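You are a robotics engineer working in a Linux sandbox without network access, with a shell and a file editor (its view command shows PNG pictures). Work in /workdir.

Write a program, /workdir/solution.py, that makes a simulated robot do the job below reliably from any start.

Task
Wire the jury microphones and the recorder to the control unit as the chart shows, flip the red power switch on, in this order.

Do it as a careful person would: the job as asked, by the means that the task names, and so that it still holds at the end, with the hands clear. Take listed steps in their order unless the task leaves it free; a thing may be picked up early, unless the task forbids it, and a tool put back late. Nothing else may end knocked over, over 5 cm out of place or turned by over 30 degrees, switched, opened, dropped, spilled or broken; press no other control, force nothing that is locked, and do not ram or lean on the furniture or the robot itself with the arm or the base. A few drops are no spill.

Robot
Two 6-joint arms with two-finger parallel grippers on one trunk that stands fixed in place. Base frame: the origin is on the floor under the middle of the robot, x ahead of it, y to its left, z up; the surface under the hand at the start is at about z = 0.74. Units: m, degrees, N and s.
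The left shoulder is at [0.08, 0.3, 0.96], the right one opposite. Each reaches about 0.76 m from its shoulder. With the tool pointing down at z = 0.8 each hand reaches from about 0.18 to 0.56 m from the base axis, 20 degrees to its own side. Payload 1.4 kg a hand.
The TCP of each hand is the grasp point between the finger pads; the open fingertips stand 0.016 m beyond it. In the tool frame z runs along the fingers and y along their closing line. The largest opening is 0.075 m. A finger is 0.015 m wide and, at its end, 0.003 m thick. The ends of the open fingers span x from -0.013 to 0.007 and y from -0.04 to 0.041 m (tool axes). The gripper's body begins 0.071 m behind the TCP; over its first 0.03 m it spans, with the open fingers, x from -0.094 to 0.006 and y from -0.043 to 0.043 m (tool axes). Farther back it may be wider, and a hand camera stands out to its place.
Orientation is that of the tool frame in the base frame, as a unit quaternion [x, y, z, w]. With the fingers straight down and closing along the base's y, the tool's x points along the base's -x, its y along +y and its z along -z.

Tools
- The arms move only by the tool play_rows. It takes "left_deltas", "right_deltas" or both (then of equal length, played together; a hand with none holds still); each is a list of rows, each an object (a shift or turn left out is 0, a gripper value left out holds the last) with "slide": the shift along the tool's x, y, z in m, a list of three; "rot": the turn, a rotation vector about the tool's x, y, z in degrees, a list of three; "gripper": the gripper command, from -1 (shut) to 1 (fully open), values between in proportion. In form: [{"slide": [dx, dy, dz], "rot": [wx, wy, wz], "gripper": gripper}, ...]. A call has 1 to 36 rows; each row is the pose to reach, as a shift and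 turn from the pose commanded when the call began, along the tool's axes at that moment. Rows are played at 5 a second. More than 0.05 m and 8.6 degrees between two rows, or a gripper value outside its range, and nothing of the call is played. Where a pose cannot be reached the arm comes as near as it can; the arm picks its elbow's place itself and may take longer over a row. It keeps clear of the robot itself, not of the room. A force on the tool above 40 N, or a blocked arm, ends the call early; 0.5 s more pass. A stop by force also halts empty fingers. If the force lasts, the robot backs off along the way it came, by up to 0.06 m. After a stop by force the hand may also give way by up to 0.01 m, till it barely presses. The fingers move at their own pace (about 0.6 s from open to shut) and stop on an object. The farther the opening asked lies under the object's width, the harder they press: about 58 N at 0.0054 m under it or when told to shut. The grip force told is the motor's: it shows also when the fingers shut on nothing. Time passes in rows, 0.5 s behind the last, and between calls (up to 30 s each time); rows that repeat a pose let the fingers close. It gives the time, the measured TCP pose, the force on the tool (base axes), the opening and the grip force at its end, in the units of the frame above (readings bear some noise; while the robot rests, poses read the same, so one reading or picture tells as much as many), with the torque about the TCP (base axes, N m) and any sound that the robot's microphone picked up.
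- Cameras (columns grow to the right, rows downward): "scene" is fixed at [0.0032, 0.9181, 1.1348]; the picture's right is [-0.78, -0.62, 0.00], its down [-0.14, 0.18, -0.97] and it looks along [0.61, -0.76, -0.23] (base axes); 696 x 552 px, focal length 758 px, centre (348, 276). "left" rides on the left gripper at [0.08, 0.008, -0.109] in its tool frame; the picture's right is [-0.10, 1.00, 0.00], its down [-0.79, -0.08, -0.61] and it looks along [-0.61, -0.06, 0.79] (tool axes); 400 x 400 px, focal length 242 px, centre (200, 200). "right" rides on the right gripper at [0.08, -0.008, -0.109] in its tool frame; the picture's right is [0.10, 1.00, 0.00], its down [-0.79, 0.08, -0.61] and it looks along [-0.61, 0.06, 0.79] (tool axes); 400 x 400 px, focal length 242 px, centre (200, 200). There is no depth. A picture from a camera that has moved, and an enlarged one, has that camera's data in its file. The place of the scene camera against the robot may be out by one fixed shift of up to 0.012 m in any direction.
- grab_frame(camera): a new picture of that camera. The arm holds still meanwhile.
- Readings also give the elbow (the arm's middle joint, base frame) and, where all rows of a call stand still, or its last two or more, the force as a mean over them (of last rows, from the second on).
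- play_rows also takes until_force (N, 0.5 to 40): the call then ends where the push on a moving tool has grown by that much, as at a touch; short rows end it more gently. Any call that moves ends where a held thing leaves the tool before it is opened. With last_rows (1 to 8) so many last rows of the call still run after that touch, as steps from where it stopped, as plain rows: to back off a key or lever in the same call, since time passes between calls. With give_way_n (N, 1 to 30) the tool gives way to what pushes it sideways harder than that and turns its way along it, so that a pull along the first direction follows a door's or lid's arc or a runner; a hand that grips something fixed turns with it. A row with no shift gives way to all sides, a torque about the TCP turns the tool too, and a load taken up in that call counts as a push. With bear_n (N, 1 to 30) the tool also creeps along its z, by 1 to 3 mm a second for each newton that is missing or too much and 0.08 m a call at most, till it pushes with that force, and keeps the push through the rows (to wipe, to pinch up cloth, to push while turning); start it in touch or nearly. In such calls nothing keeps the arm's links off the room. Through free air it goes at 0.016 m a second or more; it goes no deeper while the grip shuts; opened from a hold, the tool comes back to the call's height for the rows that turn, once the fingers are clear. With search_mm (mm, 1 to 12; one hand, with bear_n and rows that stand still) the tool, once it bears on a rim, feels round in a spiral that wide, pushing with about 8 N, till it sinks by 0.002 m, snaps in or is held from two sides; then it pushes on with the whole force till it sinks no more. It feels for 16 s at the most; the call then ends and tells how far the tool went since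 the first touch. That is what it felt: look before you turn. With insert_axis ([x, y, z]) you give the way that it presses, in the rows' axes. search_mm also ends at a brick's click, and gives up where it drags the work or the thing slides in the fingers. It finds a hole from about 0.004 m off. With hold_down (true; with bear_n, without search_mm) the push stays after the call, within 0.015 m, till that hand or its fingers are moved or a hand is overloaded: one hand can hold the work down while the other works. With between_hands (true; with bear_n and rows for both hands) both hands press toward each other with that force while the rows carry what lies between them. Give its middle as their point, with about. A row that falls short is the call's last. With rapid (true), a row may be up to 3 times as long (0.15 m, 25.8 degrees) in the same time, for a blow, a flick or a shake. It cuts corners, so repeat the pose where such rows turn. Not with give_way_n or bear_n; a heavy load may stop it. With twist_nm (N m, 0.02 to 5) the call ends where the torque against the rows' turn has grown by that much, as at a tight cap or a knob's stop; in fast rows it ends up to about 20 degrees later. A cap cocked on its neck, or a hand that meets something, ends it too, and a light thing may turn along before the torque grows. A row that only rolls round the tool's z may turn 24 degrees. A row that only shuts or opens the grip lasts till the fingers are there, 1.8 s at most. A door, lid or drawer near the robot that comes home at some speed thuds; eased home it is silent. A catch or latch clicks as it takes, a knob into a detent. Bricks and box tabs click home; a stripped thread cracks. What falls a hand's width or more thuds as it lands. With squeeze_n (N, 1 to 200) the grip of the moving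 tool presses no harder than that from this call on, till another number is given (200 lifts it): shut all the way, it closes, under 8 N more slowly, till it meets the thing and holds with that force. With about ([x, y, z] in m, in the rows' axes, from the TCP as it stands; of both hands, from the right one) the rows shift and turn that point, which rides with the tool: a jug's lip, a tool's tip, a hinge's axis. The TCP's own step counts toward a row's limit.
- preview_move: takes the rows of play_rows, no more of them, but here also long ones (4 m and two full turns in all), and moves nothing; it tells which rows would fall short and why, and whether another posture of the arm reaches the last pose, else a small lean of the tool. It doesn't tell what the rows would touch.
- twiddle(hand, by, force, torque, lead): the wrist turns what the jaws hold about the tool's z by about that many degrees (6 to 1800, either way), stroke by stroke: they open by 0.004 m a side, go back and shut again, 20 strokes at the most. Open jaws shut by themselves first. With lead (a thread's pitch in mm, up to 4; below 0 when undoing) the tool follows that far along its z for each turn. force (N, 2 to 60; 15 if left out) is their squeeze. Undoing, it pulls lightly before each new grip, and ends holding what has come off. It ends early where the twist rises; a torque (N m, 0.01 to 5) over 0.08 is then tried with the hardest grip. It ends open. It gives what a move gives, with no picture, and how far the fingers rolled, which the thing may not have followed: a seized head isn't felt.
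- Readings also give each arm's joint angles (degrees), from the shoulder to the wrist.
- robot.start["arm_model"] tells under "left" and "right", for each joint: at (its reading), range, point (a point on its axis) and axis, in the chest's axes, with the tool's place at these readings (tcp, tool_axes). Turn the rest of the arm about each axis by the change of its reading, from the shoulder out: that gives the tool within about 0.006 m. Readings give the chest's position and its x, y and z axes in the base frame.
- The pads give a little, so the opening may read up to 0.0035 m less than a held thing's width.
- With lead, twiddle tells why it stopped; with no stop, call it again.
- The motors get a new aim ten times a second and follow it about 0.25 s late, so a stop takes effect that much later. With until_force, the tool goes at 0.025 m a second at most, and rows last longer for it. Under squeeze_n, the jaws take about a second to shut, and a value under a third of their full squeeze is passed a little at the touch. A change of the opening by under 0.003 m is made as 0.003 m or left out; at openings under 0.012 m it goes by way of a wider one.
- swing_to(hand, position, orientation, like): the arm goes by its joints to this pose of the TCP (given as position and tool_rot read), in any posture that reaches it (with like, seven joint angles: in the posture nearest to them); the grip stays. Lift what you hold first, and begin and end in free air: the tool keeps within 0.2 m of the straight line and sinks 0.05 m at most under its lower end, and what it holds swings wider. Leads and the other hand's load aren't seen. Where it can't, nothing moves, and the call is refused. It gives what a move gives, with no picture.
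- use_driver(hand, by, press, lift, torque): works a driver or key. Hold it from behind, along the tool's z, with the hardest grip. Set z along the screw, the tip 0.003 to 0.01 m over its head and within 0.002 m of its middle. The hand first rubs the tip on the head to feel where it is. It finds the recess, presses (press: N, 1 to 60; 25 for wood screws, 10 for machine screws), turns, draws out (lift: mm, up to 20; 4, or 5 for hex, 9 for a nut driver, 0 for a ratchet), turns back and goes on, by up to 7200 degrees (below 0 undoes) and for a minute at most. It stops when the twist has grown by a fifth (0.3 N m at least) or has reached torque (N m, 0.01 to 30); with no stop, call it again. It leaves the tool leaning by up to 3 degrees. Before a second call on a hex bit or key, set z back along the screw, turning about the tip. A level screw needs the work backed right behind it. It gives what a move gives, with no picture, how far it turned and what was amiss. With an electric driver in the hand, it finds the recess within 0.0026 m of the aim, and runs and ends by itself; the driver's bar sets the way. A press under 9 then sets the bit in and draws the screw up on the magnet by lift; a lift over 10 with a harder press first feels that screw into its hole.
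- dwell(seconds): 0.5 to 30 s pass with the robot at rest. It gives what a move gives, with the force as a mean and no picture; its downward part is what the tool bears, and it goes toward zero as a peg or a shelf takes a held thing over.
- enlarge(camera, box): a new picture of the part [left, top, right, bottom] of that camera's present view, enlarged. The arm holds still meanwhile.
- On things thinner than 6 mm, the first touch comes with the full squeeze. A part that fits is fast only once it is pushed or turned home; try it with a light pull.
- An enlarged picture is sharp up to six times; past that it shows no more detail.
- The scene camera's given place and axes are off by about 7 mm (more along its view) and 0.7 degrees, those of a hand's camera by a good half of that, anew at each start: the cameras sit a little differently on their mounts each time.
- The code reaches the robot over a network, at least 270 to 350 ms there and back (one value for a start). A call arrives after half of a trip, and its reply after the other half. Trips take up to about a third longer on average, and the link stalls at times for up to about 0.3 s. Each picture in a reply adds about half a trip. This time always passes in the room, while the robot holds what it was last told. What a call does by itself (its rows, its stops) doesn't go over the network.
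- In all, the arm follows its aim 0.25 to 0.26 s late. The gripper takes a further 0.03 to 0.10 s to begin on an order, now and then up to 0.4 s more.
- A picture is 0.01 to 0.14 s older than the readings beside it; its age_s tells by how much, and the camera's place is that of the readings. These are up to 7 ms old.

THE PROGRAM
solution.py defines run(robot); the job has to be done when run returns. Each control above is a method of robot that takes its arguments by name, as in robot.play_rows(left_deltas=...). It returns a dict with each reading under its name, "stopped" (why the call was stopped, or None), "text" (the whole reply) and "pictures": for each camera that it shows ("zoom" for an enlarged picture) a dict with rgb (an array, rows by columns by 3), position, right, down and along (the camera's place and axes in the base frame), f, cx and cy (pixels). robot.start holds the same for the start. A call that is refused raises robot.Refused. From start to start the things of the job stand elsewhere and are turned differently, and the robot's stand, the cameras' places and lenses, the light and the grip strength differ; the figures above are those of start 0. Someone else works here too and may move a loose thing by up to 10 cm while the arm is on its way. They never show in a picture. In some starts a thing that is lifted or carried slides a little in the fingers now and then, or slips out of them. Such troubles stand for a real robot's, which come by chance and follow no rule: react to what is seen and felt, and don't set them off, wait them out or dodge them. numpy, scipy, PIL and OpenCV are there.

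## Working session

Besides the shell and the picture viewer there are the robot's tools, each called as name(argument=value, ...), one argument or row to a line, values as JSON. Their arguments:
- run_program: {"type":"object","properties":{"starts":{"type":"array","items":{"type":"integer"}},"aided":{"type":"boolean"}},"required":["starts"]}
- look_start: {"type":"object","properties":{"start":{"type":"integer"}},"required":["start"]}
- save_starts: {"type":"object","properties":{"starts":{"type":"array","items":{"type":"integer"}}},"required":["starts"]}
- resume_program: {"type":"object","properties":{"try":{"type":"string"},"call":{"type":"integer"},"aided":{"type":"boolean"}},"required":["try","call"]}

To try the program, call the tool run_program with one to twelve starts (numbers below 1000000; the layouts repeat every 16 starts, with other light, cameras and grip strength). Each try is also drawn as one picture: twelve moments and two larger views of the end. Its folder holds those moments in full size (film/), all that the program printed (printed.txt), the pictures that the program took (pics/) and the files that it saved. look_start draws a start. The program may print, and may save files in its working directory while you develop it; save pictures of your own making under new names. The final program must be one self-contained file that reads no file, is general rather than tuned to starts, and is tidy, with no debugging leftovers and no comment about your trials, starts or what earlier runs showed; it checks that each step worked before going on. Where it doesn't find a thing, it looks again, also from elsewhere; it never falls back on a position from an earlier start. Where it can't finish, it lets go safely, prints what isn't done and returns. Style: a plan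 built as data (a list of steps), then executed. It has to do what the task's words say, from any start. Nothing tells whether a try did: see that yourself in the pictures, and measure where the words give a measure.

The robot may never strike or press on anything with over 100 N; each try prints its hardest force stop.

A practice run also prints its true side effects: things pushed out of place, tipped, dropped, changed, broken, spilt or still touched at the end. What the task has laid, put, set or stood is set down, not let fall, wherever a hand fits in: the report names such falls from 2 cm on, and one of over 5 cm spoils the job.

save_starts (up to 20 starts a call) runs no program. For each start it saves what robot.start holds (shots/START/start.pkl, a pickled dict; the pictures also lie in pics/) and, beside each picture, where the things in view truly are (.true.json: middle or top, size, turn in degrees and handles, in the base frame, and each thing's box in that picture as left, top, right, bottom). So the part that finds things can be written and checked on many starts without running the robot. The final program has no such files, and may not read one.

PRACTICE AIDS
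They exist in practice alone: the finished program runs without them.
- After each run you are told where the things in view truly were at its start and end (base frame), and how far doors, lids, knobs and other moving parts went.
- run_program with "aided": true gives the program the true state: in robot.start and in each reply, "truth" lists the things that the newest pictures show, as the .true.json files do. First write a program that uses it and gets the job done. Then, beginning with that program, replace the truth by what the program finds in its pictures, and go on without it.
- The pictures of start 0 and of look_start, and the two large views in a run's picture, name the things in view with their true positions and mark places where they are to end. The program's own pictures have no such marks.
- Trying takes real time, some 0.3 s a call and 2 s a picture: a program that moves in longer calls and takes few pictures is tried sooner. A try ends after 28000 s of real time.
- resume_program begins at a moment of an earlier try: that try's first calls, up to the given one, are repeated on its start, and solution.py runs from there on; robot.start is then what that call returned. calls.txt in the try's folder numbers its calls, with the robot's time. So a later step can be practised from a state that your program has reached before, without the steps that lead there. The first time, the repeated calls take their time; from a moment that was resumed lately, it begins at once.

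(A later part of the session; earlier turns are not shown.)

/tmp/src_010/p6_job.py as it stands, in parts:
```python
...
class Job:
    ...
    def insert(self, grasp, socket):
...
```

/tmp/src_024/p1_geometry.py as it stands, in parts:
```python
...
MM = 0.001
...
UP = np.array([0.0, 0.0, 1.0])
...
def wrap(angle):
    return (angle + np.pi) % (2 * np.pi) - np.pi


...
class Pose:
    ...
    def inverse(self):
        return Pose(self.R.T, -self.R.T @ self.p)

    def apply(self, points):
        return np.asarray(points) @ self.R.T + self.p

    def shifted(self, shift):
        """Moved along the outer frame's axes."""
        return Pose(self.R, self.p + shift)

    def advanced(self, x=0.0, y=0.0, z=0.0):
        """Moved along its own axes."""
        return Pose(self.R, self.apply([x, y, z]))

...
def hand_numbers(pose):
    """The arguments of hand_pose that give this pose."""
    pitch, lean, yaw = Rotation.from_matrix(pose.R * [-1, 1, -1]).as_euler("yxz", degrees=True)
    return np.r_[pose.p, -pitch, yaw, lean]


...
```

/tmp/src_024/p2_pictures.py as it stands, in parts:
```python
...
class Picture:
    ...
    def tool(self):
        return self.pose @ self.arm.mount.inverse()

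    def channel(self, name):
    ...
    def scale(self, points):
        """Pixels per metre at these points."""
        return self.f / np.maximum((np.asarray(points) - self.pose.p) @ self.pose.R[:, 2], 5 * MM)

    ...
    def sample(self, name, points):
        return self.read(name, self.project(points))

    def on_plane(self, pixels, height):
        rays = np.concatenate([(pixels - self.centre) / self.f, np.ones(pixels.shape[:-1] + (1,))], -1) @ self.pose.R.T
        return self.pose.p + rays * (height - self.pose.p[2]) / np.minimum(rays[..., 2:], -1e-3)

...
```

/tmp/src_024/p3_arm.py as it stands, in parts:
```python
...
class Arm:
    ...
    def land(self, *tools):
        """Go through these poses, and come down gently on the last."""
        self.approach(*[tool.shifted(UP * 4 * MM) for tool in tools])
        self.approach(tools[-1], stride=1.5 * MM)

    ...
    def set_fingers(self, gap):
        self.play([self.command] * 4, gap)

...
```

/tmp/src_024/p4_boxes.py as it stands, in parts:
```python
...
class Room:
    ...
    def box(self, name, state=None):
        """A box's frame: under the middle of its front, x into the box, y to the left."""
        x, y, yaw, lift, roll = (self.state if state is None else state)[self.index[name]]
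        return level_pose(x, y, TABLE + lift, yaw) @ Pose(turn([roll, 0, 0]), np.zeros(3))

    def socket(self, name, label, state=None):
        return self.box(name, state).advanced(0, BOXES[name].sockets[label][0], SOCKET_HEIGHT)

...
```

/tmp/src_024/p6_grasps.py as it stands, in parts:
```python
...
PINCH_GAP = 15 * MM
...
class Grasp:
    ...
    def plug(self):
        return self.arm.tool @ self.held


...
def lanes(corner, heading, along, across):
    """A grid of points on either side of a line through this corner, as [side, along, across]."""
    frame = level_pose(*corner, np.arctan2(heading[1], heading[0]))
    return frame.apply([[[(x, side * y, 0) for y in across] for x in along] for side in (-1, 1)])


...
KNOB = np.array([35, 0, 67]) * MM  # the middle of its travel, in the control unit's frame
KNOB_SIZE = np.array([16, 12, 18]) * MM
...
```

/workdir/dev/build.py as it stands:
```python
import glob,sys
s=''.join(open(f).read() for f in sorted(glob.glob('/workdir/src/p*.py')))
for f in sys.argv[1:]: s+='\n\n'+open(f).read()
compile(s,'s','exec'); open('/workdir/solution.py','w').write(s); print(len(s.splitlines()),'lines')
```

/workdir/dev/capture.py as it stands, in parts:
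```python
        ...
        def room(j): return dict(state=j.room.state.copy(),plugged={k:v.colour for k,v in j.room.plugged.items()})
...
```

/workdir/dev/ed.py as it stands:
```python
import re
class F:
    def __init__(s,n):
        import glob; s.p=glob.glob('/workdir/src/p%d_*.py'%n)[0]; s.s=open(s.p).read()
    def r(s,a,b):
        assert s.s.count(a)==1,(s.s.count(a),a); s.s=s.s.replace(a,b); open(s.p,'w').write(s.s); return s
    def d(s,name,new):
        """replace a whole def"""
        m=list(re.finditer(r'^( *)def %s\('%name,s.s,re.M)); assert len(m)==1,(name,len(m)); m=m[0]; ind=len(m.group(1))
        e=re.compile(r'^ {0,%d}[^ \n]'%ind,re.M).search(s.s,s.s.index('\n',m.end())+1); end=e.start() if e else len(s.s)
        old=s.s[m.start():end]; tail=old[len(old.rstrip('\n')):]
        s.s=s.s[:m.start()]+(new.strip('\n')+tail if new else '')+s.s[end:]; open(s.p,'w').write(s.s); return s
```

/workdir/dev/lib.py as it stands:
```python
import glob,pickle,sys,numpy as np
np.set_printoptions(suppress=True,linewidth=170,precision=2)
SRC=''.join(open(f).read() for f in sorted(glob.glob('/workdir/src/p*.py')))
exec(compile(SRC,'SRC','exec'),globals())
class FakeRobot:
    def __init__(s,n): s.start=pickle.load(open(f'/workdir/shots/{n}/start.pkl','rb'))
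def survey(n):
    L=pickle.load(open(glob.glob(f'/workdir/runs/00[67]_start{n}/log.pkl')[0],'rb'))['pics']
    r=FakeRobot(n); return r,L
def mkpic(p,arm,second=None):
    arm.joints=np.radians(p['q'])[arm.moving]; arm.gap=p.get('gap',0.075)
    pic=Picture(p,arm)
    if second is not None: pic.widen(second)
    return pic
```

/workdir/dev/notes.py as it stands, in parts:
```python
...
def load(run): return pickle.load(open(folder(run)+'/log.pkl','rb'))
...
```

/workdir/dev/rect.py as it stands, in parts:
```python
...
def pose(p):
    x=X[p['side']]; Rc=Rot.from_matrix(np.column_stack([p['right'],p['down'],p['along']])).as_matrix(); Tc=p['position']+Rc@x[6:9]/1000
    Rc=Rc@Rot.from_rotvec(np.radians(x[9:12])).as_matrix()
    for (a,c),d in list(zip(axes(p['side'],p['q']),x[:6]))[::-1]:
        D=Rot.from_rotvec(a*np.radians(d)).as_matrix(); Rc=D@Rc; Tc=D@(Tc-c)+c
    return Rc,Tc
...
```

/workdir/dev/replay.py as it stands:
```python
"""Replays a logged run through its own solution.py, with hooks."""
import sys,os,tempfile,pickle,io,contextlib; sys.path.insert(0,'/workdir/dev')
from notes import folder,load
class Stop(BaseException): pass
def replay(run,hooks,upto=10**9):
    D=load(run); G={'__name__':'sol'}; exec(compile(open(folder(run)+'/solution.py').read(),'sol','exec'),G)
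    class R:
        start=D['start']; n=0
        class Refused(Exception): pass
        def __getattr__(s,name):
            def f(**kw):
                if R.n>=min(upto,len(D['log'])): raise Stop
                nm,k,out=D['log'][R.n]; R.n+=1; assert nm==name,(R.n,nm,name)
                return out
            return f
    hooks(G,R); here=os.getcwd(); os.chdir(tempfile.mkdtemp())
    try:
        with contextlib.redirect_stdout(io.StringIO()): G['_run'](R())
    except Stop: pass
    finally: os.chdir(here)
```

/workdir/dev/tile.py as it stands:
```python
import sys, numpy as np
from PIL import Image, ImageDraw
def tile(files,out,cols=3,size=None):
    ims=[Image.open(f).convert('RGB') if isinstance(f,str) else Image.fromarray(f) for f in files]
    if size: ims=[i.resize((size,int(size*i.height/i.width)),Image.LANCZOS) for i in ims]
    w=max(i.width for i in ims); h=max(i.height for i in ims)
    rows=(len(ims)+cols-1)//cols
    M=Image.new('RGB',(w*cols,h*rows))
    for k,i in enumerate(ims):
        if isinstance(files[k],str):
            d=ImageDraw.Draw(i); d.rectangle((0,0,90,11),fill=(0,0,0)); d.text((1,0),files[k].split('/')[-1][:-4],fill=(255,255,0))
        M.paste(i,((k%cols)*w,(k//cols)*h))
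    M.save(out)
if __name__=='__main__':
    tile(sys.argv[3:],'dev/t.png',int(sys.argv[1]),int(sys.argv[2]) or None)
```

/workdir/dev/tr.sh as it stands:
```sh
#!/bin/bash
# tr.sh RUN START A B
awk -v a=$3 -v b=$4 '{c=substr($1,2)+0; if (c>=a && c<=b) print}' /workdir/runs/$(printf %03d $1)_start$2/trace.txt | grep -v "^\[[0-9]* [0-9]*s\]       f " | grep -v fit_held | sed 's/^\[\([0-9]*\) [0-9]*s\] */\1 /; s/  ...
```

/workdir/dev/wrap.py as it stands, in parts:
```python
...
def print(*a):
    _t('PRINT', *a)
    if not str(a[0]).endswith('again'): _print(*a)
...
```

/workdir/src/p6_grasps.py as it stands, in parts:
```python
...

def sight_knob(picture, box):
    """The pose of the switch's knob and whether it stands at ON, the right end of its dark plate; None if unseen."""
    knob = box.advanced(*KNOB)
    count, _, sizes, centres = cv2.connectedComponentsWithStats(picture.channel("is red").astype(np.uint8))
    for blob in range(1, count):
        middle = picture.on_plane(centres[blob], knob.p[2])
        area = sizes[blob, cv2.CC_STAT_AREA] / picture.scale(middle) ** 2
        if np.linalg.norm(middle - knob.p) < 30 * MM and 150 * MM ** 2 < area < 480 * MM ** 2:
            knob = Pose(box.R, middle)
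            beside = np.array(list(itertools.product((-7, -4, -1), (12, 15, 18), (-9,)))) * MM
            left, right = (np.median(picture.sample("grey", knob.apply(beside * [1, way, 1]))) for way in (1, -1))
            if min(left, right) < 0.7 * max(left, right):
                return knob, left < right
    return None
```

View /workdir/dev/t.png

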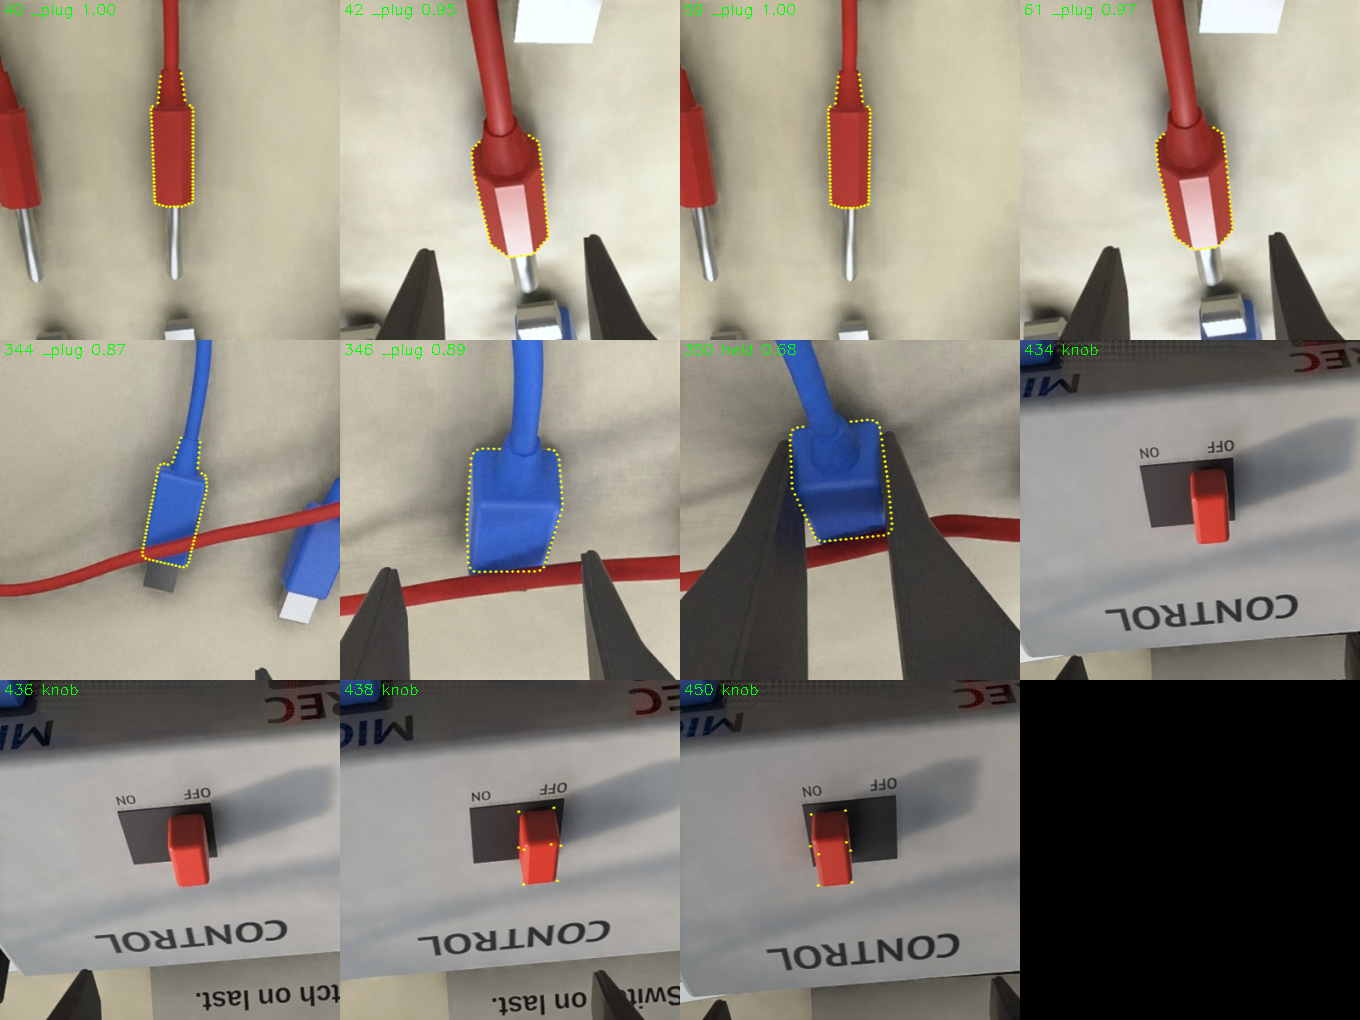

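```bash
cd /workdir && export OMP_NUM_THREADS=1 OPENBLAS_NUM_THREADS=1 && cat > dev/a.py <<'EOF'
import sys; sys.path.insert(0,'/workdir/dev')
from replay import *
import numpy as np, cv2, itertools
np.set_printoptions(suppress=True,precision=1,linewidth=200)
OUT=[]
def hooks(G,R):
    sk=G['sight_knob']; MM=1e-3
    def a(pic,box):
        knob=box.advanced(*G['KNOB']); s=''
        count,_,sizes,centres=cv2.connectedComponentsWithStats(pic.channel("is red").astype(np.uint8))
        for b in range(1,count):
            m=pic.on_plane(centres[b],knob.p[2]); area=sizes[b,4]/pic.scale(m)**2*1e6
            if area>60:
                k=G['Pose'](box.R,m); s+=' area %.0f off %s'%(area,knob.inverse().apply(m)*1000)
                for x in (-7,-4,-1,3): s+='\n    x=%d '%x+str(pic.sample('grey',k.apply(np.array([[x,y,-9] for y in range(-27,28,3)])*MM)).astype(int))
        OUT.append('%d %s'%(R.n,s)); return sk(pic,box)
    G['sight_knob']=a
replay('24:31',hooks); print('\n'.join(OUT))
EOF
python dev/a.py
```

```text
434  area 308 off [-1.2  6.7  0. ]
    x=-7 [168 167  68  68  66  63  61  55  44  44  42  36  23  77  89 101 105 106 110]
    x=-4 [166 163  68  68  66  63  60  89  49  49  47  59  23  73  87  98 101 101 105]
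    x=-1 [168 165  69  67  66  62  58 110  51  50  50  60  25  78  89  99 103 103 106]
    x=3 [167 163  69  68  65  62  58 153  81  80  83  56  35  82  93 102 108 110 117]
436  area 299 off [-0.1  6.2  0. ]
    x=-7 [177 174  80  78  76  76  73  67  42  46  43  19  23  78  99 113 118 121 122]
    x=-4 [176 172  79  78  76  73  70 101  51  50  50  56  21  74  95 110 114 117 119]
    x=-1 [175 176  80  78  76  72  69  79  52  52  51  77  23  79  97 109 117 117 119]
    x=3 [176 174  78  77  74  72  68  58  54  54  54  91  23  86 102 115 122 125 131]
438  area 325 off [0.1 9.6 0. ]
    x=-7 [169 166  61  60  58  56  54  50  38  37  35  24  24  83  99 107 112 113 114]
    x=-4 [169 163  61  59  58  55  53  48  46  48  48  43  25  77  93 103 107 111 115]
    x=-1 [170 166  60  58  57  54  51  47  55  50  49  48  26  77  94 106 110 110 115]
    x=3 [170 166  60  59  58  55  50  58  73  50  50  51  30  86  98 109 115 119 125]
450  area 310 off [-1.4 -7.5 -0. ]
    x=-7 [146 146 145 142 141 138 137  55  38  36  37  24  18  27  35  37  36  89  96]
    x=-4 [145 147 144 141 140 133 124  98  41  42  40  40  17  26  35  38  35  90  94]
    x=-1 [147 148 145 142 139 135 126  69  42  42  41  57  17  27  34  38  37  89  95]
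    x=3 [147 148 147 143 139 133 120  99  74  72  71  72  22  31  37  38  38  94 103]
```

```bash
cd /workdir && export OMP_NUM_THREADS=1 OPENBLAS_NUM_THREADS=1 && cat > /tmp/e.py <<'EOF'
import sys; sys.path.insert(0,'/workdir/dev')
from ed import F
f=F(6)
f.d('sight_knob','''
def sight_knob(picture, box):
    """The pose of the switch's knob and whether it stands at ON, the right end of its dark plate; None if unseen."""
    knob = box.advanced(*KNOB)
    count, _, sizes, centres = cv2.connectedComponentsWithStats(picture.channel("is red").astype(np.uint8))
    for blob in range(1, count):
        middle = picture.on_plane(centres[blob], knob.p[2])
        area = sizes[blob, cv2.CC_STAT_AREA] / picture.scale(middle) ** 2
        if np.linalg.norm(middle - knob.p) < 30 * MM and 150 * MM ** 2 < area < 480 * MM ** 2:
            beside = lanes(middle - UP * KNOB_SIZE[2] / 2, box.R[:, 0], np.arange(-6, 3) * MM, np.arange(16, 29, 0.5) * MM)
            shades = picture.sample("grey", beside).mean(1) + 1
            right, left = (shades[:, 5:] / shades[:, :-5]).max(1)
            if max(left, right) > 1.3 * min(left, right):
                return Pose(box.R, middle), left > right
    return None
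''')
f=F(4)
f.r('''    def nearest_socket(''','''    def overshadows(self, socket, point):
        """Whether a plug in this socket, with its cable, would hang over this point of the table."""
        ahead, aside, _ = self.socket(*socket).inverse().apply(point)
        return ahead > -85 * MM and abs(aside) < 40 * MM

    def nearest_socket(''')
f=F(7)
f.r('''        plug, socket, self.mate = options[self.setbacks // 4 % 2]
''','''        options.sort(key=lambda option: self.room.overshadows(option[1], option[2].middle))
        plug, socket, self.mate = options[self.setbacks // 4 % 2]
''')
f.r("if np.linalg.norm(shift) > 8 * MM:","if np.linalg.norm(shift) > 14 * MM:")
f.r('''        if len(crossed) and abs(wrap(np.radians(hand_numbers(grasp.tool)[4]) - plug.pose.yaw)) < 0.1:
''','''        if len(crossed) and grasp.heading @ plug.pose.R[:, 0] > 0:
''')
f.r('''            if room > 1.5 * MM and not blocked:
''','''            if room > 1.5 * MM and not blocked and abs(grasp.run_in * grasp.heading @ plug.pose.R[:, 1]) < 3 * MM:
''')
f.r('''        arm.land(tool)
        arm.set_fingers(0)
''','''        arm.land(tool.shifted(-UP * (2 * MM + abs(tool.R[2, 1]) * PINCH_GAP / 2)))
        arm.set_fingers(0)
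''')
EOF
python /tmp/e.py && cat > dev/a.py <<'EOF'
import sys; sys.path.insert(0,'/workdir/dev')
import lib
from replay import *
import numpy as np, cv2, itertools
np.set_printoptions(suppress=True,precision=2,linewidth=200)
OUT=[]
def hooks(G,R):
    sk=G['sight_knob']; MM=1e-3
    def a(pic,box):
        old=sk(pic,box); new=lib.sight_knob(pic,box); s=''
        if new:
            beside = lib.lanes(new[0].p - lib.UP * 0.009, box.R[:, 0], np.arange(-6, 3) * MM, np.arange(16, 29, 0.5) * MM)
            shades = pic.sample("grey", beside).mean(1) + 1; s=(shades[:, 5:] / shades[:, :-5]).max(1)
        OUT.append('%d old %s new %s %s'%(R.n,old and old[1],new and new[1],s)); return old
    G['sight_knob']=a
for r in sys.argv[1:]:
    OUT.clear(); replay(r,hooks); print(r,' | '.join(OUT),flush=True)
EOF
timeout 570 python dev/a.py 24:31 24:30 24:39 24:43 24:60 23:35
```

```text
24:31 434 old None new False [2.4 1.1] | 436 old None new False [2.2 1.1] | 438 old False new False [2.8 1.1] | 450 old True new True [1.  2.6]
24:30 501 old False new False [2.3 1.1] | 514 old True new True [1.  2.5]
24:39 434 old False new False [2.6 1. ] | 448 old True new True [1.  2.6]
24:43 485 old False new False [2.3 1.1] | 497 old True new True [1.1 2.6]
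24:60 444 old False new False [2.2 1.1] | 457 old True new True [1.  2.5]
23:35 642 old False new False [2.  1.1] | 655 old True new True [1.  2.4]
```

```bash
cd /workdir && diff -r /tmp/src_024 src | grep -c '^[<>]' && grep -n "overshadows" src/*.py && python dev/build.py dev/wrap.py && rm -rf /tmp/src_025 && cp -r src /tmp/src_025
```

```text
24
src/p4_boxes.py:166:    def overshadows(self, socket, point):
src/p7_job.py:178:        options.sort(key=lambda option: self.room.overshadows(option[1], option[2].middle))
2128 lines
```

run_program(
  starts=[67,36,40,45,48,59],
)

```text
start 67: the program ran to its end; ended at 1238 s after 679 calls; force stops 0; side effects: none; picture: runs/025_start67/film.png
truly, at the start (base frame, m): blue lead middle [0.521, 0.045, 0.743]; blue plug middle [0.448, -0.056, 0.747], turned 157.0 degrees; blue plug middle [0.497, -0.078, 0.747], turned 157.0 degrees; blue lead middle [0.475, -0.39, 0.743]; blue plug middle [0.439, -0.27, 0.747], turned 4.0 degrees; blue plug middle [0.493, -0.266, 0.747], turned 4.0 degrees; blue lead middle [0.443, -0.304, 0.744]; blue plug middle [0.386, -0.193, 0.747], turned 15.0 degrees; blue plug middle [0.438, -0.178, 0.747], turned 16.0 degrees; red lead middle [0.349, 0.245, 0.743]; red plug middle [0.335, 0.112, 0.747], turned -174.0 degrees; red plug middle [0.389, 0.117, 0.747], turned -174.0 degrees; middle jury microphone middle [0.656, -0.295, 0.863], turned -91.0 degrees; recorder middle [0.6, 0.228, 0.769], turned -90.0 degrees; right jury microphone middle [0.655, -0.439, 0.863], turned -90.0 degrees; left jury microphone middle [0.647, -0.127, 0.863], turned -88.0 degrees
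truly, at the end (base frame, m): blue lead middle [0.515, 0.024, 0.748]; blue plug middle [0.531, -0.095, 0.766], turned -89.0 degrees; blue plug middle [0.484, 0.023, 0.753], turned -136.0 degrees; blue lead middle [0.413, -0.345, 0.753]; blue plug middle [0.531, -0.327, 0.766], turned -91.0 degrees; blue plug middle [0.531, -0.405, 0.766], turned -92.0 degrees; blue lead middle [0.418, -0.24, 0.754]; blue plug middle [0.532, -0.159, 0.766], turned -89.0 degrees; blue plug middle [0.531, -0.263, 0.766], turned -90.0 degrees; red lead middle [0.411, 0.174, 0.754]; red plug middle [0.538, 0.113, 0.767], turned -93.0 degrees; red plug middle [0.54, 0.228, 0.766], turned -90.0 degrees; right jury microphone middle [0.656, -0.439, 0.863], turned -91.0 degrees; middle jury microphone middle [0.657, -0.295, 0.863], turned -90.0 degrees; recorder middle [0.605, 0.228, 0.769], turned -90.0 degrees; left jury microphone middle [0.657, -0.126, 0.863], turned -90.0 degrees
truly, parts that move: red power switch slides from 0 (shut) to 14 (open) mm: 0 at the start, 0 to 0 on the way, 0 at the end
Could not join control MICS to microphone 1 IN: too many tries
Not done: join control MICS to microphone 1 IN; check the wiring; flip the power switch on

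start 36: the program ran to its end; ended at 1107 s after 605 calls; force stops 0; side effects: none; picture: runs/025_start36/film.png
truly, at the start (base frame, m): blue lead middle [0.489, 0.31, 0.743]; blue plug middle [0.444, 0.193, 0.747], turned 171.0 degrees; blue plug middle [0.497, 0.185, 0.747], turned 171.0 degrees; blue lead middle [0.467, -0.072, 0.745]; blue plug middle [0.379, 0.013, 0.747], turned 39.0 degrees; blue plug middle [0.421, 0.046, 0.747], turned 39.0 degrees; blue lead middle [0.447, -0.209, 0.743]; blue plug middle [0.416, -0.089, 0.747], turned 2.0 degrees; blue plug middle [0.47, -0.086, 0.747], turned 2.0 degrees; red lead middle [0.347, 0.297, 0.743]; red plug middle [0.327, 0.165, 0.747], turned -177.0 degrees; red plug middle [0.381, 0.168, 0.747], turned -177.0 degrees; red power switch middle [0.572, 0.224, 0.807], slid to 0.0 (shut 0.0, open 0.014); right jury microphone middle [0.636, -0.301, 0.863], turned -86.0 degrees; control unit middle [0.597, 0.218, 0.769], turned -87.0 degrees; recorder middle [0.605, 0.39, 0.769], turned -90.0 degrees
truly, at the end (base frame, m): blue lead middle [0.412, 0.107, 0.752]; blue plug middle [0.532, 0.047, 0.766], turned -90.0 degrees; blue plug middle [0.532, 0.17, 0.765], turned -90.0 degrees; blue lead middle [0.412, -0.073, 0.752]; blue plug middle [0.531, -0.018, 0.766], turned -89.0 degrees; blue plug middle [0.531, -0.111, 0.766], turned -88.0 degrees; blue lead middle [0.43, -0.176, 0.763]; blue plug middle [0.532, -0.174, 0.766], turned -91.0 degrees; blue plug middle [0.531, -0.267, 0.766], turned -92.0 degrees; red lead middle [0.411, 0.33, 0.753]; red plug middle [0.539, 0.27, 0.766], turned -90.0 degrees; red plug middle [0.54, 0.391, 0.766], turned -90.0 degrees; red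 power switch middle [0.58, 0.224, 0.807], slid to 0.003 (shut 0.0, open 0.014); right jury microphone middle [0.657, -0.3, 0.863], turned -90.0 degrees; recorder middle [0.605, 0.391, 0.769], turned -90.0 degrees; control unit middle [0.605, 0.22, 0.769], turned -90.0 degrees
truly, parts that move: red power switch slides from 0 (shut) to 14 (open) mm: 0 at the start, 0 to 3 on the way, 3 at the end
Could not flip the power switch on: the left arm was stopped on its way
Not done: flip the power switch on

start 40: the program ran to its end; ended at 813 s after 480 calls; force stops 0; side effects: none; picture: runs/025_start40/film.png
truly, at the start (base frame, m): blue lead middle [0.435, 0.26, 0.743]; blue plug middle [0.389, 0.144, 0.747], turned 171.0 degrees; blue plug middle [0.442, 0.136, 0.747], turned 171.0 degrees; blue lead middle [0.385, -0.087, 0.744]; blue plug middle [0.365, 0.036, 0.747], turned -2.0 degrees; blue plug middle [0.419, 0.034, 0.747], turned -3.0 degrees; blue lead middle [0.405, -0.166, 0.744]; blue plug middle [0.34, -0.06, 0.747], turned 21.0 degrees; blue plug middle [0.39, -0.041, 0.748], turned 18.0 degrees; red lead middle [0.289, 0.334, 0.743]; red plug middle [0.28, 0.201, 0.747], turned -172.0 degrees; red plug middle [0.333, 0.208, 0.747], turned -172.0 degrees; red power switch middle [0.519, 0.224, 0.807], slid to 0.0 (shut 0.0, open 0.014); right jury microphone middle [0.583, -0.308, 0.863], turned -89.0 degrees; control unit middle [0.543, 0.215, 0.769], turned -94.0 degrees; recorder middle [0.542, 0.406, 0.769], turned -73.0 degrees
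truly, at the end (base frame, m): blue lead middle [0.355, 0.106, 0.753]; blue plug middle [0.481, 0.046, 0.766], turned -92.0 degrees; blue plug middle [0.467, 0.172, 0.766], turned -94.0 degrees; blue lead middle [0.367, -0.097, 0.754]; blue plug middle [0.481, -0.02, 0.766], turned -89.0 degrees; blue plug middle [0.481, -0.114, 0.765], turned -90.0 degrees; blue lead middle [0.362, -0.204, 0.753]; blue plug middle [0.481, -0.177, 0.766], turned -92.0 degrees; blue plug middle [0.479, -0.275, 0.766], turned -91.0 degrees; red lead middle [0.354, 0.328, 0.753]; red plug middle [0.483, 0.271, 0.766], turned -95.0 degrees; red plug middle [0.48, 0.396, 0.766], turned -76.0 degrees; red power switch middle [0.519, 0.211, 0.807], slid to 0.014 (shut 0.0, open 0.014); recorder middle [0.544, 0.412, 0.769], turned -76.0 degrees; right jury microphone middle [0.605, -0.306, 0.863], turned -89.0 degrees; control unit middle [0.544, 0.216, 0.769], turned -95.0 degrees
truly, parts that move: red power switch slides from 0 (shut) to 14 (open) mm: 0 at the start, 0 to 14 on the way, 14 at the end

start 45: the program ran to its end; ended at 787 s after 485 calls; force stops 0; side effects: none; picture: runs/025_start45/film.png
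truly, at the start (base frame, m): blue lead middle [0.486, 0.238, 0.743]; blue plug middle [0.442, 0.121, 0.747], turned 172.0 degrees; blue plug middle [0.496, 0.114, 0.747], turned 172.0 degrees; blue lead middle [0.457, -0.159, 0.745]; blue plug middle [0.43, -0.032, 0.747], turned -1.0 degrees; blue plug middle [0.486, -0.043, 0.747], turned 4.0 degrees; blue lead middle [0.45, -0.231, 0.743]; blue plug middle [0.399, -0.117, 0.747], turned 9.0 degrees; blue plug middle [0.451, -0.107, 0.747], turned 10.0 degrees; red lead middle [0.353, 0.318, 0.743]; red plug middle [0.328, 0.187, 0.747], turned -179.0 degrees; red plug middle [0.382, 0.188, 0.747], turned -179.0 degrees; recorder middle [0.592, 0.329, 0.769], turned -88.0 degrees; right jury microphone middle [0.643, -0.362, 0.863], turned -97.0 degrees; middle jury microphone middle [0.639, -0.192, 0.863], turned -90.0 degrees; control unit middle [0.586, 0.159, 0.769], turned -89.0 degrees
truly, at the end (base frame, m): blue lead middle [0.403, 0.047, 0.753]; blue plug middle [0.531, -0.003, 0.766], turned -92.0 degrees; blue plug middle [0.514, 0.11, 0.766], turned -90.0 degrees; blue lead middle [0.448, -0.162, 0.757]; blue plug middle [0.532, -0.068, 0.766], turned -88.0 degrees; blue plug middle [0.532, -0.158, 0.766], turned -90.0 degrees; blue lead middle [0.427, -0.215, 0.757]; blue plug middle [0.532, -0.222, 0.766], turned -90.0 degrees; blue plug middle [0.528, -0.312, 0.766], turned -100.0 degrees; red lead middle [0.404, 0.276, 0.753]; red plug middle [0.523, 0.21, 0.766], turned -91.0 degrees; red plug middle [0.54, 0.331, 0.766], turned -90.0 degrees; red power switch middle [0.563, 0.153, 0.807], slid to 0.014 (shut 0.0, open 0.014); recorder middle [0.605, 0.331, 0.769], turned -90.0 degrees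; right jury microphone middle [0.648, -0.363, 0.863], turned -98.0 degrees; control unit middle [0.588, 0.16, 0.769], turned -91.0 degrees
truly, parts that move: red power switch slides from 0 (shut) to 14 (open) mm: 0 at the start, 0 to 14 on the way, 14 at the end

start 48: the program ran to its end; ended at 851 s after 502 calls; force stops 0; side effects: none; picture: runs/025_start48/film.png
truly, at the start (base frame, m): blue lead middle [0.485, 0.389, 0.743]; blue plug middle [0.444, 0.28, 0.747], turned 158.0 degrees; blue plug middle [0.494, 0.26, 0.747], turned 158.0 degrees; blue lead middle [0.488, -0.098, 0.743]; blue plug middle [0.418, 0.005, 0.747], turned 22.0 degrees; blue plug middle [0.468, 0.025, 0.747], turned 22.0 degrees; blue lead middle [0.412, -0.253, 0.743]; blue plug middle [0.362, -0.138, 0.747], turned 11.0 degrees; blue plug middle [0.415, -0.128, 0.747], turned 11.0 degrees; red lead middle [0.395, 0.327, 0.743]; red plug middle [0.372, 0.198, 0.747], turned 177.0 degrees; red plug middle [0.426, 0.195, 0.747], turned 177.0 degrees; red power switch middle [0.571, 0.22, 0.807], slid to 0.0 (shut 0.0, open 0.014); right jury microphone middle [0.657, -0.305, 0.863], turned -90.0 degrees; recorder middle [0.581, 0.403, 0.769], turned -85.0 degrees; control unit middle [0.596, 0.214, 0.769], turned -87.0 degrees
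truly, at the end (base frame, m): blue lead middle [0.412, 0.085, 0.752]; blue plug middle [0.531, 0.054, 0.765], turned -91.0 degrees; blue plug middle [0.525, 0.163, 0.766], turned -89.0 degrees; blue lead middle [0.411, -0.065, 0.752]; blue plug middle [0.532, -0.01, 0.766], turned -89.0 degrees; blue plug middle [0.531, -0.112, 0.766], turned -91.0 degrees; blue lead middle [0.41, -0.223, 0.752]; blue plug middle [0.53, -0.176, 0.766], turned -90.0 degrees; blue plug middle [0.532, -0.273, 0.766], turned -90.0 degrees; red lead middle [0.409, 0.329, 0.753]; red plug middle [0.531, 0.264, 0.766], turned -88.0 degrees; red plug middle [0.54, 0.408, 0.766], turned -90.0 degrees; red power switch middle [0.573, 0.208, 0.807], slid to 0.014 (shut 0.0, open 0.014); recorder middle [0.605, 0.408, 0.769], turned -90.0 degrees; right jury microphone middle [0.657, -0.305, 0.863], turned -90.0 degrees; control unit middle [0.598, 0.216, 0.769], turned -88.0 degrees
truly, parts that move: red power switch slides from 0 (shut) to 14 (open) mm: 0 at the start, 0 to 14 on the way, 14 at the end

start 59: the program ran to its end; ended at 802 s after 490 calls; force stops 0; side effects: none; picture: runs/025_start59/film.png
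truly, at the start (base frame, m): blue lead middle [0.499, 0.319, 0.743]; blue plug middle [0.446, 0.218, 0.747], turned 149.0 degrees; blue plug middle [0.492, 0.19, 0.747], turned 149.0 degrees; blue lead middle [0.468, -0.121, 0.743]; blue plug middle [0.371, -0.042, 0.747], turned 38.0 degrees; blue plug middle [0.414, -0.009, 0.747], turned 38.0 degrees; blue lead middle [0.355, -0.279, 0.743]; blue plug middle [0.364, -0.155, 0.747], turned -16.0 degrees; blue plug middle [0.416, -0.17, 0.747], turned -16.0 degrees; red lead middle [0.398, 0.229, 0.743]; red plug middle [0.391, 0.103, 0.747], turned 178.0 degrees; red plug middle [0.444, 0.101, 0.747], turned 178.0 degrees; red power switch middle [0.58, 0.167, 0.807], slid to 0.0 (shut 0.0, open 0.014); recorder middle [0.595, 0.344, 0.769], turned -93.0 degrees; right jury microphone middle [0.652, -0.336, 0.863], turned -89.0 degrees; middle jury microphone middle [0.645, -0.188, 0.863], turned -88.0 degrees
truly, at the end (base frame, m): blue lead middle [0.413, 0.037, 0.752]; blue plug middle [0.53, -0.004, 0.766], turned -93.0 degrees; blue plug middle [0.531, 0.111, 0.765], turned -92.0 degrees; blue lead middle [0.41, -0.114, 0.753]; blue plug middle [0.53, -0.069, 0.766], turned -90.0 degrees; blue plug middle [0.532, -0.156, 0.766], turned -90.0 degrees; blue lead middle [0.41, -0.258, 0.753]; blue plug middle [0.532, -0.22, 0.766], turned -90.0 degrees; blue plug middle [0.53, -0.301, 0.766], turned -90.0 degrees; red lead middle [0.415, 0.261, 0.753]; red plug middle [0.54, 0.21, 0.766], turned -90.0 degrees; red plug middle [0.54, 0.341, 0.766], turned -90.0 degrees; red power switch middle [0.58, 0.153, 0.807], slid to 0.014 (shut 0.0, open 0.014); recorder middle [0.605, 0.341, 0.769], turned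 -90.0 degrees; right jury microphone middle [0.656, -0.335, 0.863], turned -91.0 degrees; middle jury microphone middle [0.657, -0.188, 0.863], turned -90.0 degrees
truly, parts that move: red power switch slides from 0 (shut) to 14 (open) mm: 0 at the start, 0 to 14 on the way, 14 at the end
```

```bash
cd /workdir && python dev/sum.py 25 | cut -c1-900; dev/tr.sh 25 36 585 610 260; python - <<'EOF'
import sys; sys.path.insert(0,'/workdir/dev')
from notes import *
D=load('25:36')
for k,(n,kw,out) in enumerate(D['log'][-22:],len(D['log'])-21):
    print(k,n,len(kw.get('left_deltas',[])),out.get('left_position'),out.get('left_force'),out.get('left_finger_gap'),out.get('left_joint angles'),out.get('stopped'))
EOF
```

```text
== 36 1103s | rrIN@37 L12.2 | clREC@86 L15.1 | m3IN@137 R14.6 | m2OUT@206 R12.0 | m1OUT@268 <tug@271> {plug had to be drawn into open@280} | m1OUT@296 R10.1 | m2IN@344 <tug@344> {fingers missed cable@352} | m2IN@368 <tug@368> {plug had to be drawn into open@379} | m2IN@395 <tug@395> {plug had to be drawn into open@406} | m2IN@422 {lead has slipped out of fingers@436} | m2IN@453 R13.3 | m1IN@499 L12.4 | clMICS@544 ? L10.4 knob:False {left arm was stopped on its way@604} {flip power switch on@604}
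== 40 809s | rrIN@37 L12.5 | clREC@90 <set_down@99> | clREC@114 L12.3 | m3IN@162 R15.0 | m2OUT@221 R12.0 | m2IN@270 R14.2 | m1OUT@317 R12.0 | m1IN@366 L15.1 | clMICS@414 L12.3 knob:False knob:True
== 45 782s | rrIN@37 L10.5 | clREC@84 L13.8 | m3IN@132 R10.2 | m2OUT@181 R11.1 | m1OUT@229 R10.6 | m2IN@276 <tug@276> {plug had to be drawn into open@289} | m2IN@303 R10.4 | m1IN@349 <set_down@357> | m1IN@372 L12.0 | clMICS@418 ? L12.2 knob:False knob:True
== 48 846s | rrIN@37 L10.8 | clREC@87 L12.4 | m3IN@150 R11.9 | m2OUT@206 R11.4 | m2IN@268 R14.2 | m1OUT@332 R12.2 | m1IN@381 run0/25 L13.8 | clMICS@435 ? L10.4 knob:False knob:True
== 59 798s | rrIN@37 L10.8 | clREC@88 L12.0 | m3IN@135 R12.6 | m2OUT@183 R12.8 | m2IN@233 R13.2 | m1OUT@279 R10.8 | m1IN@326 run-12/37 {left arm was stopped on its way@337} | m1IN@353 L15.4 | clMICS@402 <tug@402> {plug had to be drawn into open@413} | clMICS@424 ? L10.4 knob:False knob:True
== 67 1233s | rrIN@37 L13.1 | clREC@87 L15.5 | m3IN@140 R13.8 | m2OUT@190 R14.3 | m2IN@239 R12.6 | m1OUT@285 R11.8 | clMICS@334 {left arm was stopped on its way@344} | m1IN@363 <set_down@371> | m1IN@395 <set_down@403> | m1IN@426 ? R12.2 | clMICS@484 {plug isn't where it was@486} | clMICS@496 {left arm was stopped on its way@498} | clMICS@508 <tug@508> {plug isn't where it was@511} | clMICS@521 {plug isn't where it was@524} | clMICS@534 {plug isn't where it was@537} | clMICS@547 {left arm was stopped on its way@549} | clMICS@559 <tug@559> {plug isn't where it was@562} | clMICS@572 {left arm was stopped on its way@574} | clMICS@584 {plug isn't where it was@587} | clMICS@597 {plug isn't where it was@600} | clMICS@610 <tug@610> {plug isn't where it was@613} | clMICS@623 {plug isn't where it was@626} | clMICS@636 {plug isn't where it was@639} | clMICS@649 {plug isn't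 where it was@652} | clMIC
597 knob ('[585.6 230.2 806.2] [-0.1 0. -1.5]', np.False_)
604 !! ["left hand out of reach, approached as far as the arm can: row 3 (row 3: the arm can't take that pose from this posture; short by 0.004 m and 0.0 degrees)"]
604 PRINT Could not flip the power switch on: the left arm was stopped on its way
604 PRINT Not done: flip the power switch on
604 let_go []
584 enlarge 0 None None None None None
585 play_rows 10 [0.2865, 0.3651, 0.9476] [0.5, 0.3, 1.8] 0.0 [-14.1, -8.5, 0.0, 118.9, 58.6, 89.3, -13.0] None
586 play_rows 0 [0.2865, 0.3651, 0.9476] [0.1, -0.1, 1.9] 0.0 [-14.1, -8.5, 0.0, 118.9, 58.6, 89.3, -13.0] None
587 enlarge 0 None None None None None
588 enlarge 0 None None None None None
589 play_rows 0 [0.2865, 0.365, 0.9476] [1.6, 0.3, 1.8] 0.0 [-14.1, -8.5, 0.0, 118.9, 58.6, 89.3, -13.0] None
590 enlarge 0 None None None None None
591 enlarge 0 None None None None None
592 play_rows 0 [0.2865, 0.365, 0.9476] [1.1, -0.3, 1.0] 0.0 [-14.1, -8.5, 0.0, 118.9, 58.6, 89.3, -13.0] None
593 play_rows 10 [0.285, 0.1894, 0.9979] [-1.7, 1.3, -1.6] 0.0 [26.2, -3.7, 0.0, 103.2, 72.0, 96.5, 25.2] None
594 enlarge 0 None None None None None
595 enlarge 0 None None None None None
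596 play_rows 14 [0.5822, 0.2241, 0.8803] [0.3, 0.0, 0.5] 0.075 [9.4, 70.2, 0.0, 16.3, 78.9, 95.5, 7.9] None
597 enlarge 0 None None None None None
598 play_rows 3 [0.5725, 0.2463, 0.8373] [-1.9, 0.2, -1.0] 0.0335 [7.1, 56.0, 0.0, 54.1, 53.6, 94.9, 5.8] None
599 play_rows 5 [0.5725, 0.2431, 0.826] [-5.8, 2.5, 12.8] 0.0334 [7.5, 56.3, 0.0, 56.1, 51.0, 94.9, 5.5] None
600 play_rows 4 [0.5745, 0.2334, 0.8254] [-1.9, -2.0, 10.9] 0.0 [7.8, 55.7, 0.0, 57.5, 49.0, 92.7, 5.8] None
601 play_rows 2 [0.5745, 0.2334, 0.8254] [-1.3, -2.2, 11.2] 0.0 [7.8, 55.7, 0.0, 57.5, 49.0, 92.7, 5.8] None
602 play_rows 4 [0.5747, 0.2404, 0.8251] [-6.2, 1.0, 11.5] 0.0338 [7.4, 56.0, 0.0, 56.9, 49.6, 93.9, 5.6] None
603 play_rows 4 [0.5736, 0.2437, 0.8511] [-0.5, -0.6, -1.3] 0.034 [7.2, 54.9, 0.0, 52.9, 55.0, 94.3, 5.5] None
604 play_rows 5 [0.583, 0.2206, 0.8827] [-4.3, 0.7, -1.0] 0.075 [9.6, 67.0, 0.0, 22.4, 75.3, 94.9, 7.1] None
605 play_rows 15 [0.2903, 0.3644, 0.9467] [3.1, 0.6, -0.3] 0.075 [-13.6, -8.0, 0.0, 118.7, 57.9, 89.6, -12.6] None
```

```bash
cd /workdir && grep -h "out of reach" runs/0{18,20,23,24,25}_*/trace.txt | cut -c1-330 | head -12; dev/tr.sh 25 67 330 500 150 | grep -v "observe\| held \|!!" | head -60; dev/tr.sh 25 59 326 338 150
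```

```text
[287 461s]    !! ['left hand out of reach, approached as far as the arm can: row 10 (row 10: joint 4 at its end (1 is at the shoulder); short by 0.006 m and 1.0 degrees)']
[318 515s]    !! ["right hand out of reach, approached as far as the arm can: row 2 (row 2: the arm can't take that pose from this posture; short by 0.006 m and 7.0 degrees)"]
[319 516s]    !! ["right hand out of reach, approached as far as the arm can: row 1 (row 1: the arm can't take that pose from this posture; short by 0.003 m and 6.0 degrees)"]
[329 535s]    !! ['left hand out of reach, approached as far as the arm can: row 4 (row 4: joint 4 at its end (1 is at the shoulder); short by 0.009 m and 2.0 degrees)']
[341 554s]    !! ['left hand out of reach, approached as far as the arm can: row 10 (row 10: joint 4 at its end (1 is at the shoulder); short by 0.011 m and 1.0 degrees)']
[353 573s]    !! ['left hand out of reach, approached as far as the arm can: row 10 (row 10: joint 4 at its end (1 is at the shoulder); short by 0.005 m and 0.0 degrees)']
[365 593s]    !! ['left hand out of reach, approached as far as the arm can: row 10 (row 10: joint 4 at its end (1 is at the shoulder); short by 0.007 m and 1.0 degrees)']
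[377 612s]    !! ['left hand out of reach, approached as far as the arm can: row 10 (row 10: joint 4 at its end (1 is at the shoulder); short by 0.008 m and 1.0 degrees)']
[389 632s]    !! ['left hand out of reach, approached as far as the arm can: row 10 (row 10: joint 4 at its end (1 is at the shoulder); short by 0.008 m and 1.0 degrees)']
[401 651s]    !! ['left hand out of reach, approached as far as the arm can: row 10 (row 10: joint 4 at its end (1 is at the shoulder); short by 0.014 m and 1.0 degrees)']
[413 670s]    !! ['left hand out of reach, approached as far as the arm can: row 10 (row 10: joint 4 at its end (1 is at the shoulder); short by 0.01 m and 1.0 degrees)']
[425 690s]    !! ['left hand out of reach, approached as far as the arm can: row 10 (row 10: joint 4 at its end (1 is at the shoulder); short by 0.006 m and 0.0 degrees)']
334 pairs [['499,-75/-114 1.00 ANCHOR 585,66', '450,-54/-114 1.00']]
334 plug_in [('control', 'MICS')]
334 grasp left [ 501. -63. 761. 30. -114. 9.] gap 31 plug yaw -114 
336 measure_plug 1.00 [491.9 -90.8 747.4] [ -0.3 -2.2 -112.7] d [ 1. -0. 0.4] [ 2. -2.2 0.8] gap 49.8
336 grasp left [ 500. -65. 761. 30. -113. 9.] gap 31 plug yaw -113 
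338 measure_plug 1.00 [492.6 -89.6 748.1] [ 1. -1.8 -112.1] d [-1.4 0.1 1.1] [ 1.2 -1.8 0.6] gap 30.8
342 line_up [('control', 'MICS')]
344 PRINT control MICS to microphone 1 IN: the left arm was stopped on its way; trying again
344 let_go []
363 pairs [['450,-55/-114 1.00', '432,27/-142 0.97']]
363 plug_in [('microphone 1', 'IN')]
363 grasp left [ 438. 32. 759. 15. -142. -0.] gap 31 plug yaw -142 
365 measure_plug 1.00 [416.5 16.9 747.2] [ 2.7 3.8 -139.7] d [-0.9 1.2 0.3] [5.2 3.7 2.5] gap 50.2
365 grasp left [ 434. 31. 760. 15. -140. 0.] gap 31 plug yaw -140 
367 measure_plug 1.00 [414.8 16.1 747.3] [ 3.8 3. -139.8] d [ 1.8 -0.5 0.3] [ 1.1 3. -0.2] gap 31.2
371 set_down [('microphone 1', 'IN')]
371 lay [507.3 78.9 747. ] [0. 0. 0.]
395 pairs [['449,-55/-113 1.00', '479,75/-57 0.92 ANCHOR 572,50']]
395 plug_in [('microphone 1', 'IN')]
395 grasp left [ 454. -44. 759. 30. -113. 0.] gap 31 plug yaw -113 
397 measure_plug 1.00 [439.7 -70.1 747.5] [ -0.3 -2.7 -113.3] d [0.5 0.2 0.5] [ 1.8 -2.7 0. ] gap 49.8
397 grasp left [ 450. -45. 759. 30. -113. 0.] gap 31 plug yaw -113 
399 measure_plug 1.00 [439.4 -70.1 748.1] [ -0.1 -2.2 -113.4] d [ 0.2 -0.2 1.1] [ 0.2 -2.2 -0.1] gap 30.8
403 set_down [('microphone 1', 'IN')]
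403 lay [507.5 10.1 747. ] [0. 0. 0.]
426 pairs [['494,-32/-45 1.00', '472,77/-85 0.85 ANCHOR 569,55']]
426 plug_in [('microphone 1', 'IN')]
426 grasp right [485. -23. 759. 30. -45. 0.] gap 31 plug yaw -45 
429 measure_plug 1.00 [501.3 -48. 750.5] [ 3.9 -0.9 -47.1] d [-1.9 -0.5 3.5] [ 5.9 -0.9 -1.7] gap 49.8
429 grasp right [483. -28. 762. 30. -47. -0.] gap 31 plug yaw -47 
431 measure_plug 1.00 [502.9 -48. 750.7] [ 3.6 -0.9 -47.3] d [1.1 1.4 3.6] [-0.2 -0.9 -0.1] gap 30.8
435 line_up [('microphone 1', 'IN')]
438 strain 4.0 [468.5 -68.5 804.9] [175.5 30.9 165.2]
439 strain 4.7 [469.3 -77.3 805.7] [175. 31.6 171.9]
440 strain 5.0 [469. -87. 806.4] [174.9 32. 179. ]
441 strain 4.8 [469.4 -88. 798.4] [175.1 31.9 179.3]
442 strain 4.3 [470. -89.5 787.9] [175.4 31.6 179.6]
443 mouth None
444 strain 2.9 [462.5 -79.1 803.1] [ 177. 30.6 -179. ]
448 mouth [-0.2 2.2 1.5]
450 strain 3.4 [468. -87.7 788.1] [176.6 31.4 179.5]
452 mouth [-0.6 -0. -0.7]
473 PUSHED blue right f 12.2 click [8.7 2.2 3.2] [ 0.2 -1.8 -0.8]
484 pairs [['486,29/-61 0.90', '531,-93/1 1.00']]
484 plug_in [('control', 'MICS')]
484 grasp left [480. 40. 759. 30. -61. 0.] gap 31 plug yaw -61 
486 measure_plug 0.12 [480.1 5.2 747.6] [-16.9 -1.8 -56. ] d [0.1 3.7 0.4] [-19.3 -1.6 4.8] gap 49.8
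486 PRINT control MICS to microphone 1 IN: the plug isn't where it was; trying again
486 let_go []
496 pairs [['488,27/-61 0.89', '531,-93/1 1.00']]
496 plug_in [('control', 'MICS')]
496 grasp left [482. 38. 759. 30. -61. 0.] gap 31 plug yaw -61 
498 PRINT control MICS to microphone 1 IN: the left arm was stopped on its way; trying again
498 let_go []
326 pairs [['484,197/-120 0.84', '439,218/-122 0.71']]
326 plug_in [('microphone 1', 'IN')]
326 grasp left [ 446. 229. 762. 30. -112. -9.] gap 34 plug yaw -122 
328 measure_plug 0.88 [432.5 203.6 745.8] [ -0.2 1.4 -120.4] d [-0.6 0.7 -1.2] [-0. 1.4 1.2] gap 50.0
328 grasp left [ 444. 228. 759. 30. -110. 0.] gap 34 plug yaw -120 RUN -12 37
330 measure_plug 0.83 [431.1 201.5 745.5] [ -0.6 4.2 -120.1] d [ 2.5 -0.1 -1.5] [-0.3 4.2 0.3] gap 34.0
335 held 0.86 [432.7 199.8 747.8] [ -0.5 -3. -110.3] d [0.8 0.1 1.4] [-0.5 -3.4 0.1] gap 16.3
337 !! ['left hand out of reach, approached as far as the arm can: row 1 (row 1: joint 6 at its end (1 is at the shoulder); short by 0.009 m and 0.0 d
337 PRINT control MICS to microphone 1 IN: the left arm was stopped on its way; trying again
337 let_go []
```

```bash
cd /workdir && python dev/notes.py 25:67 4 340 _plug 334-530
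```

```text
(no output)
```

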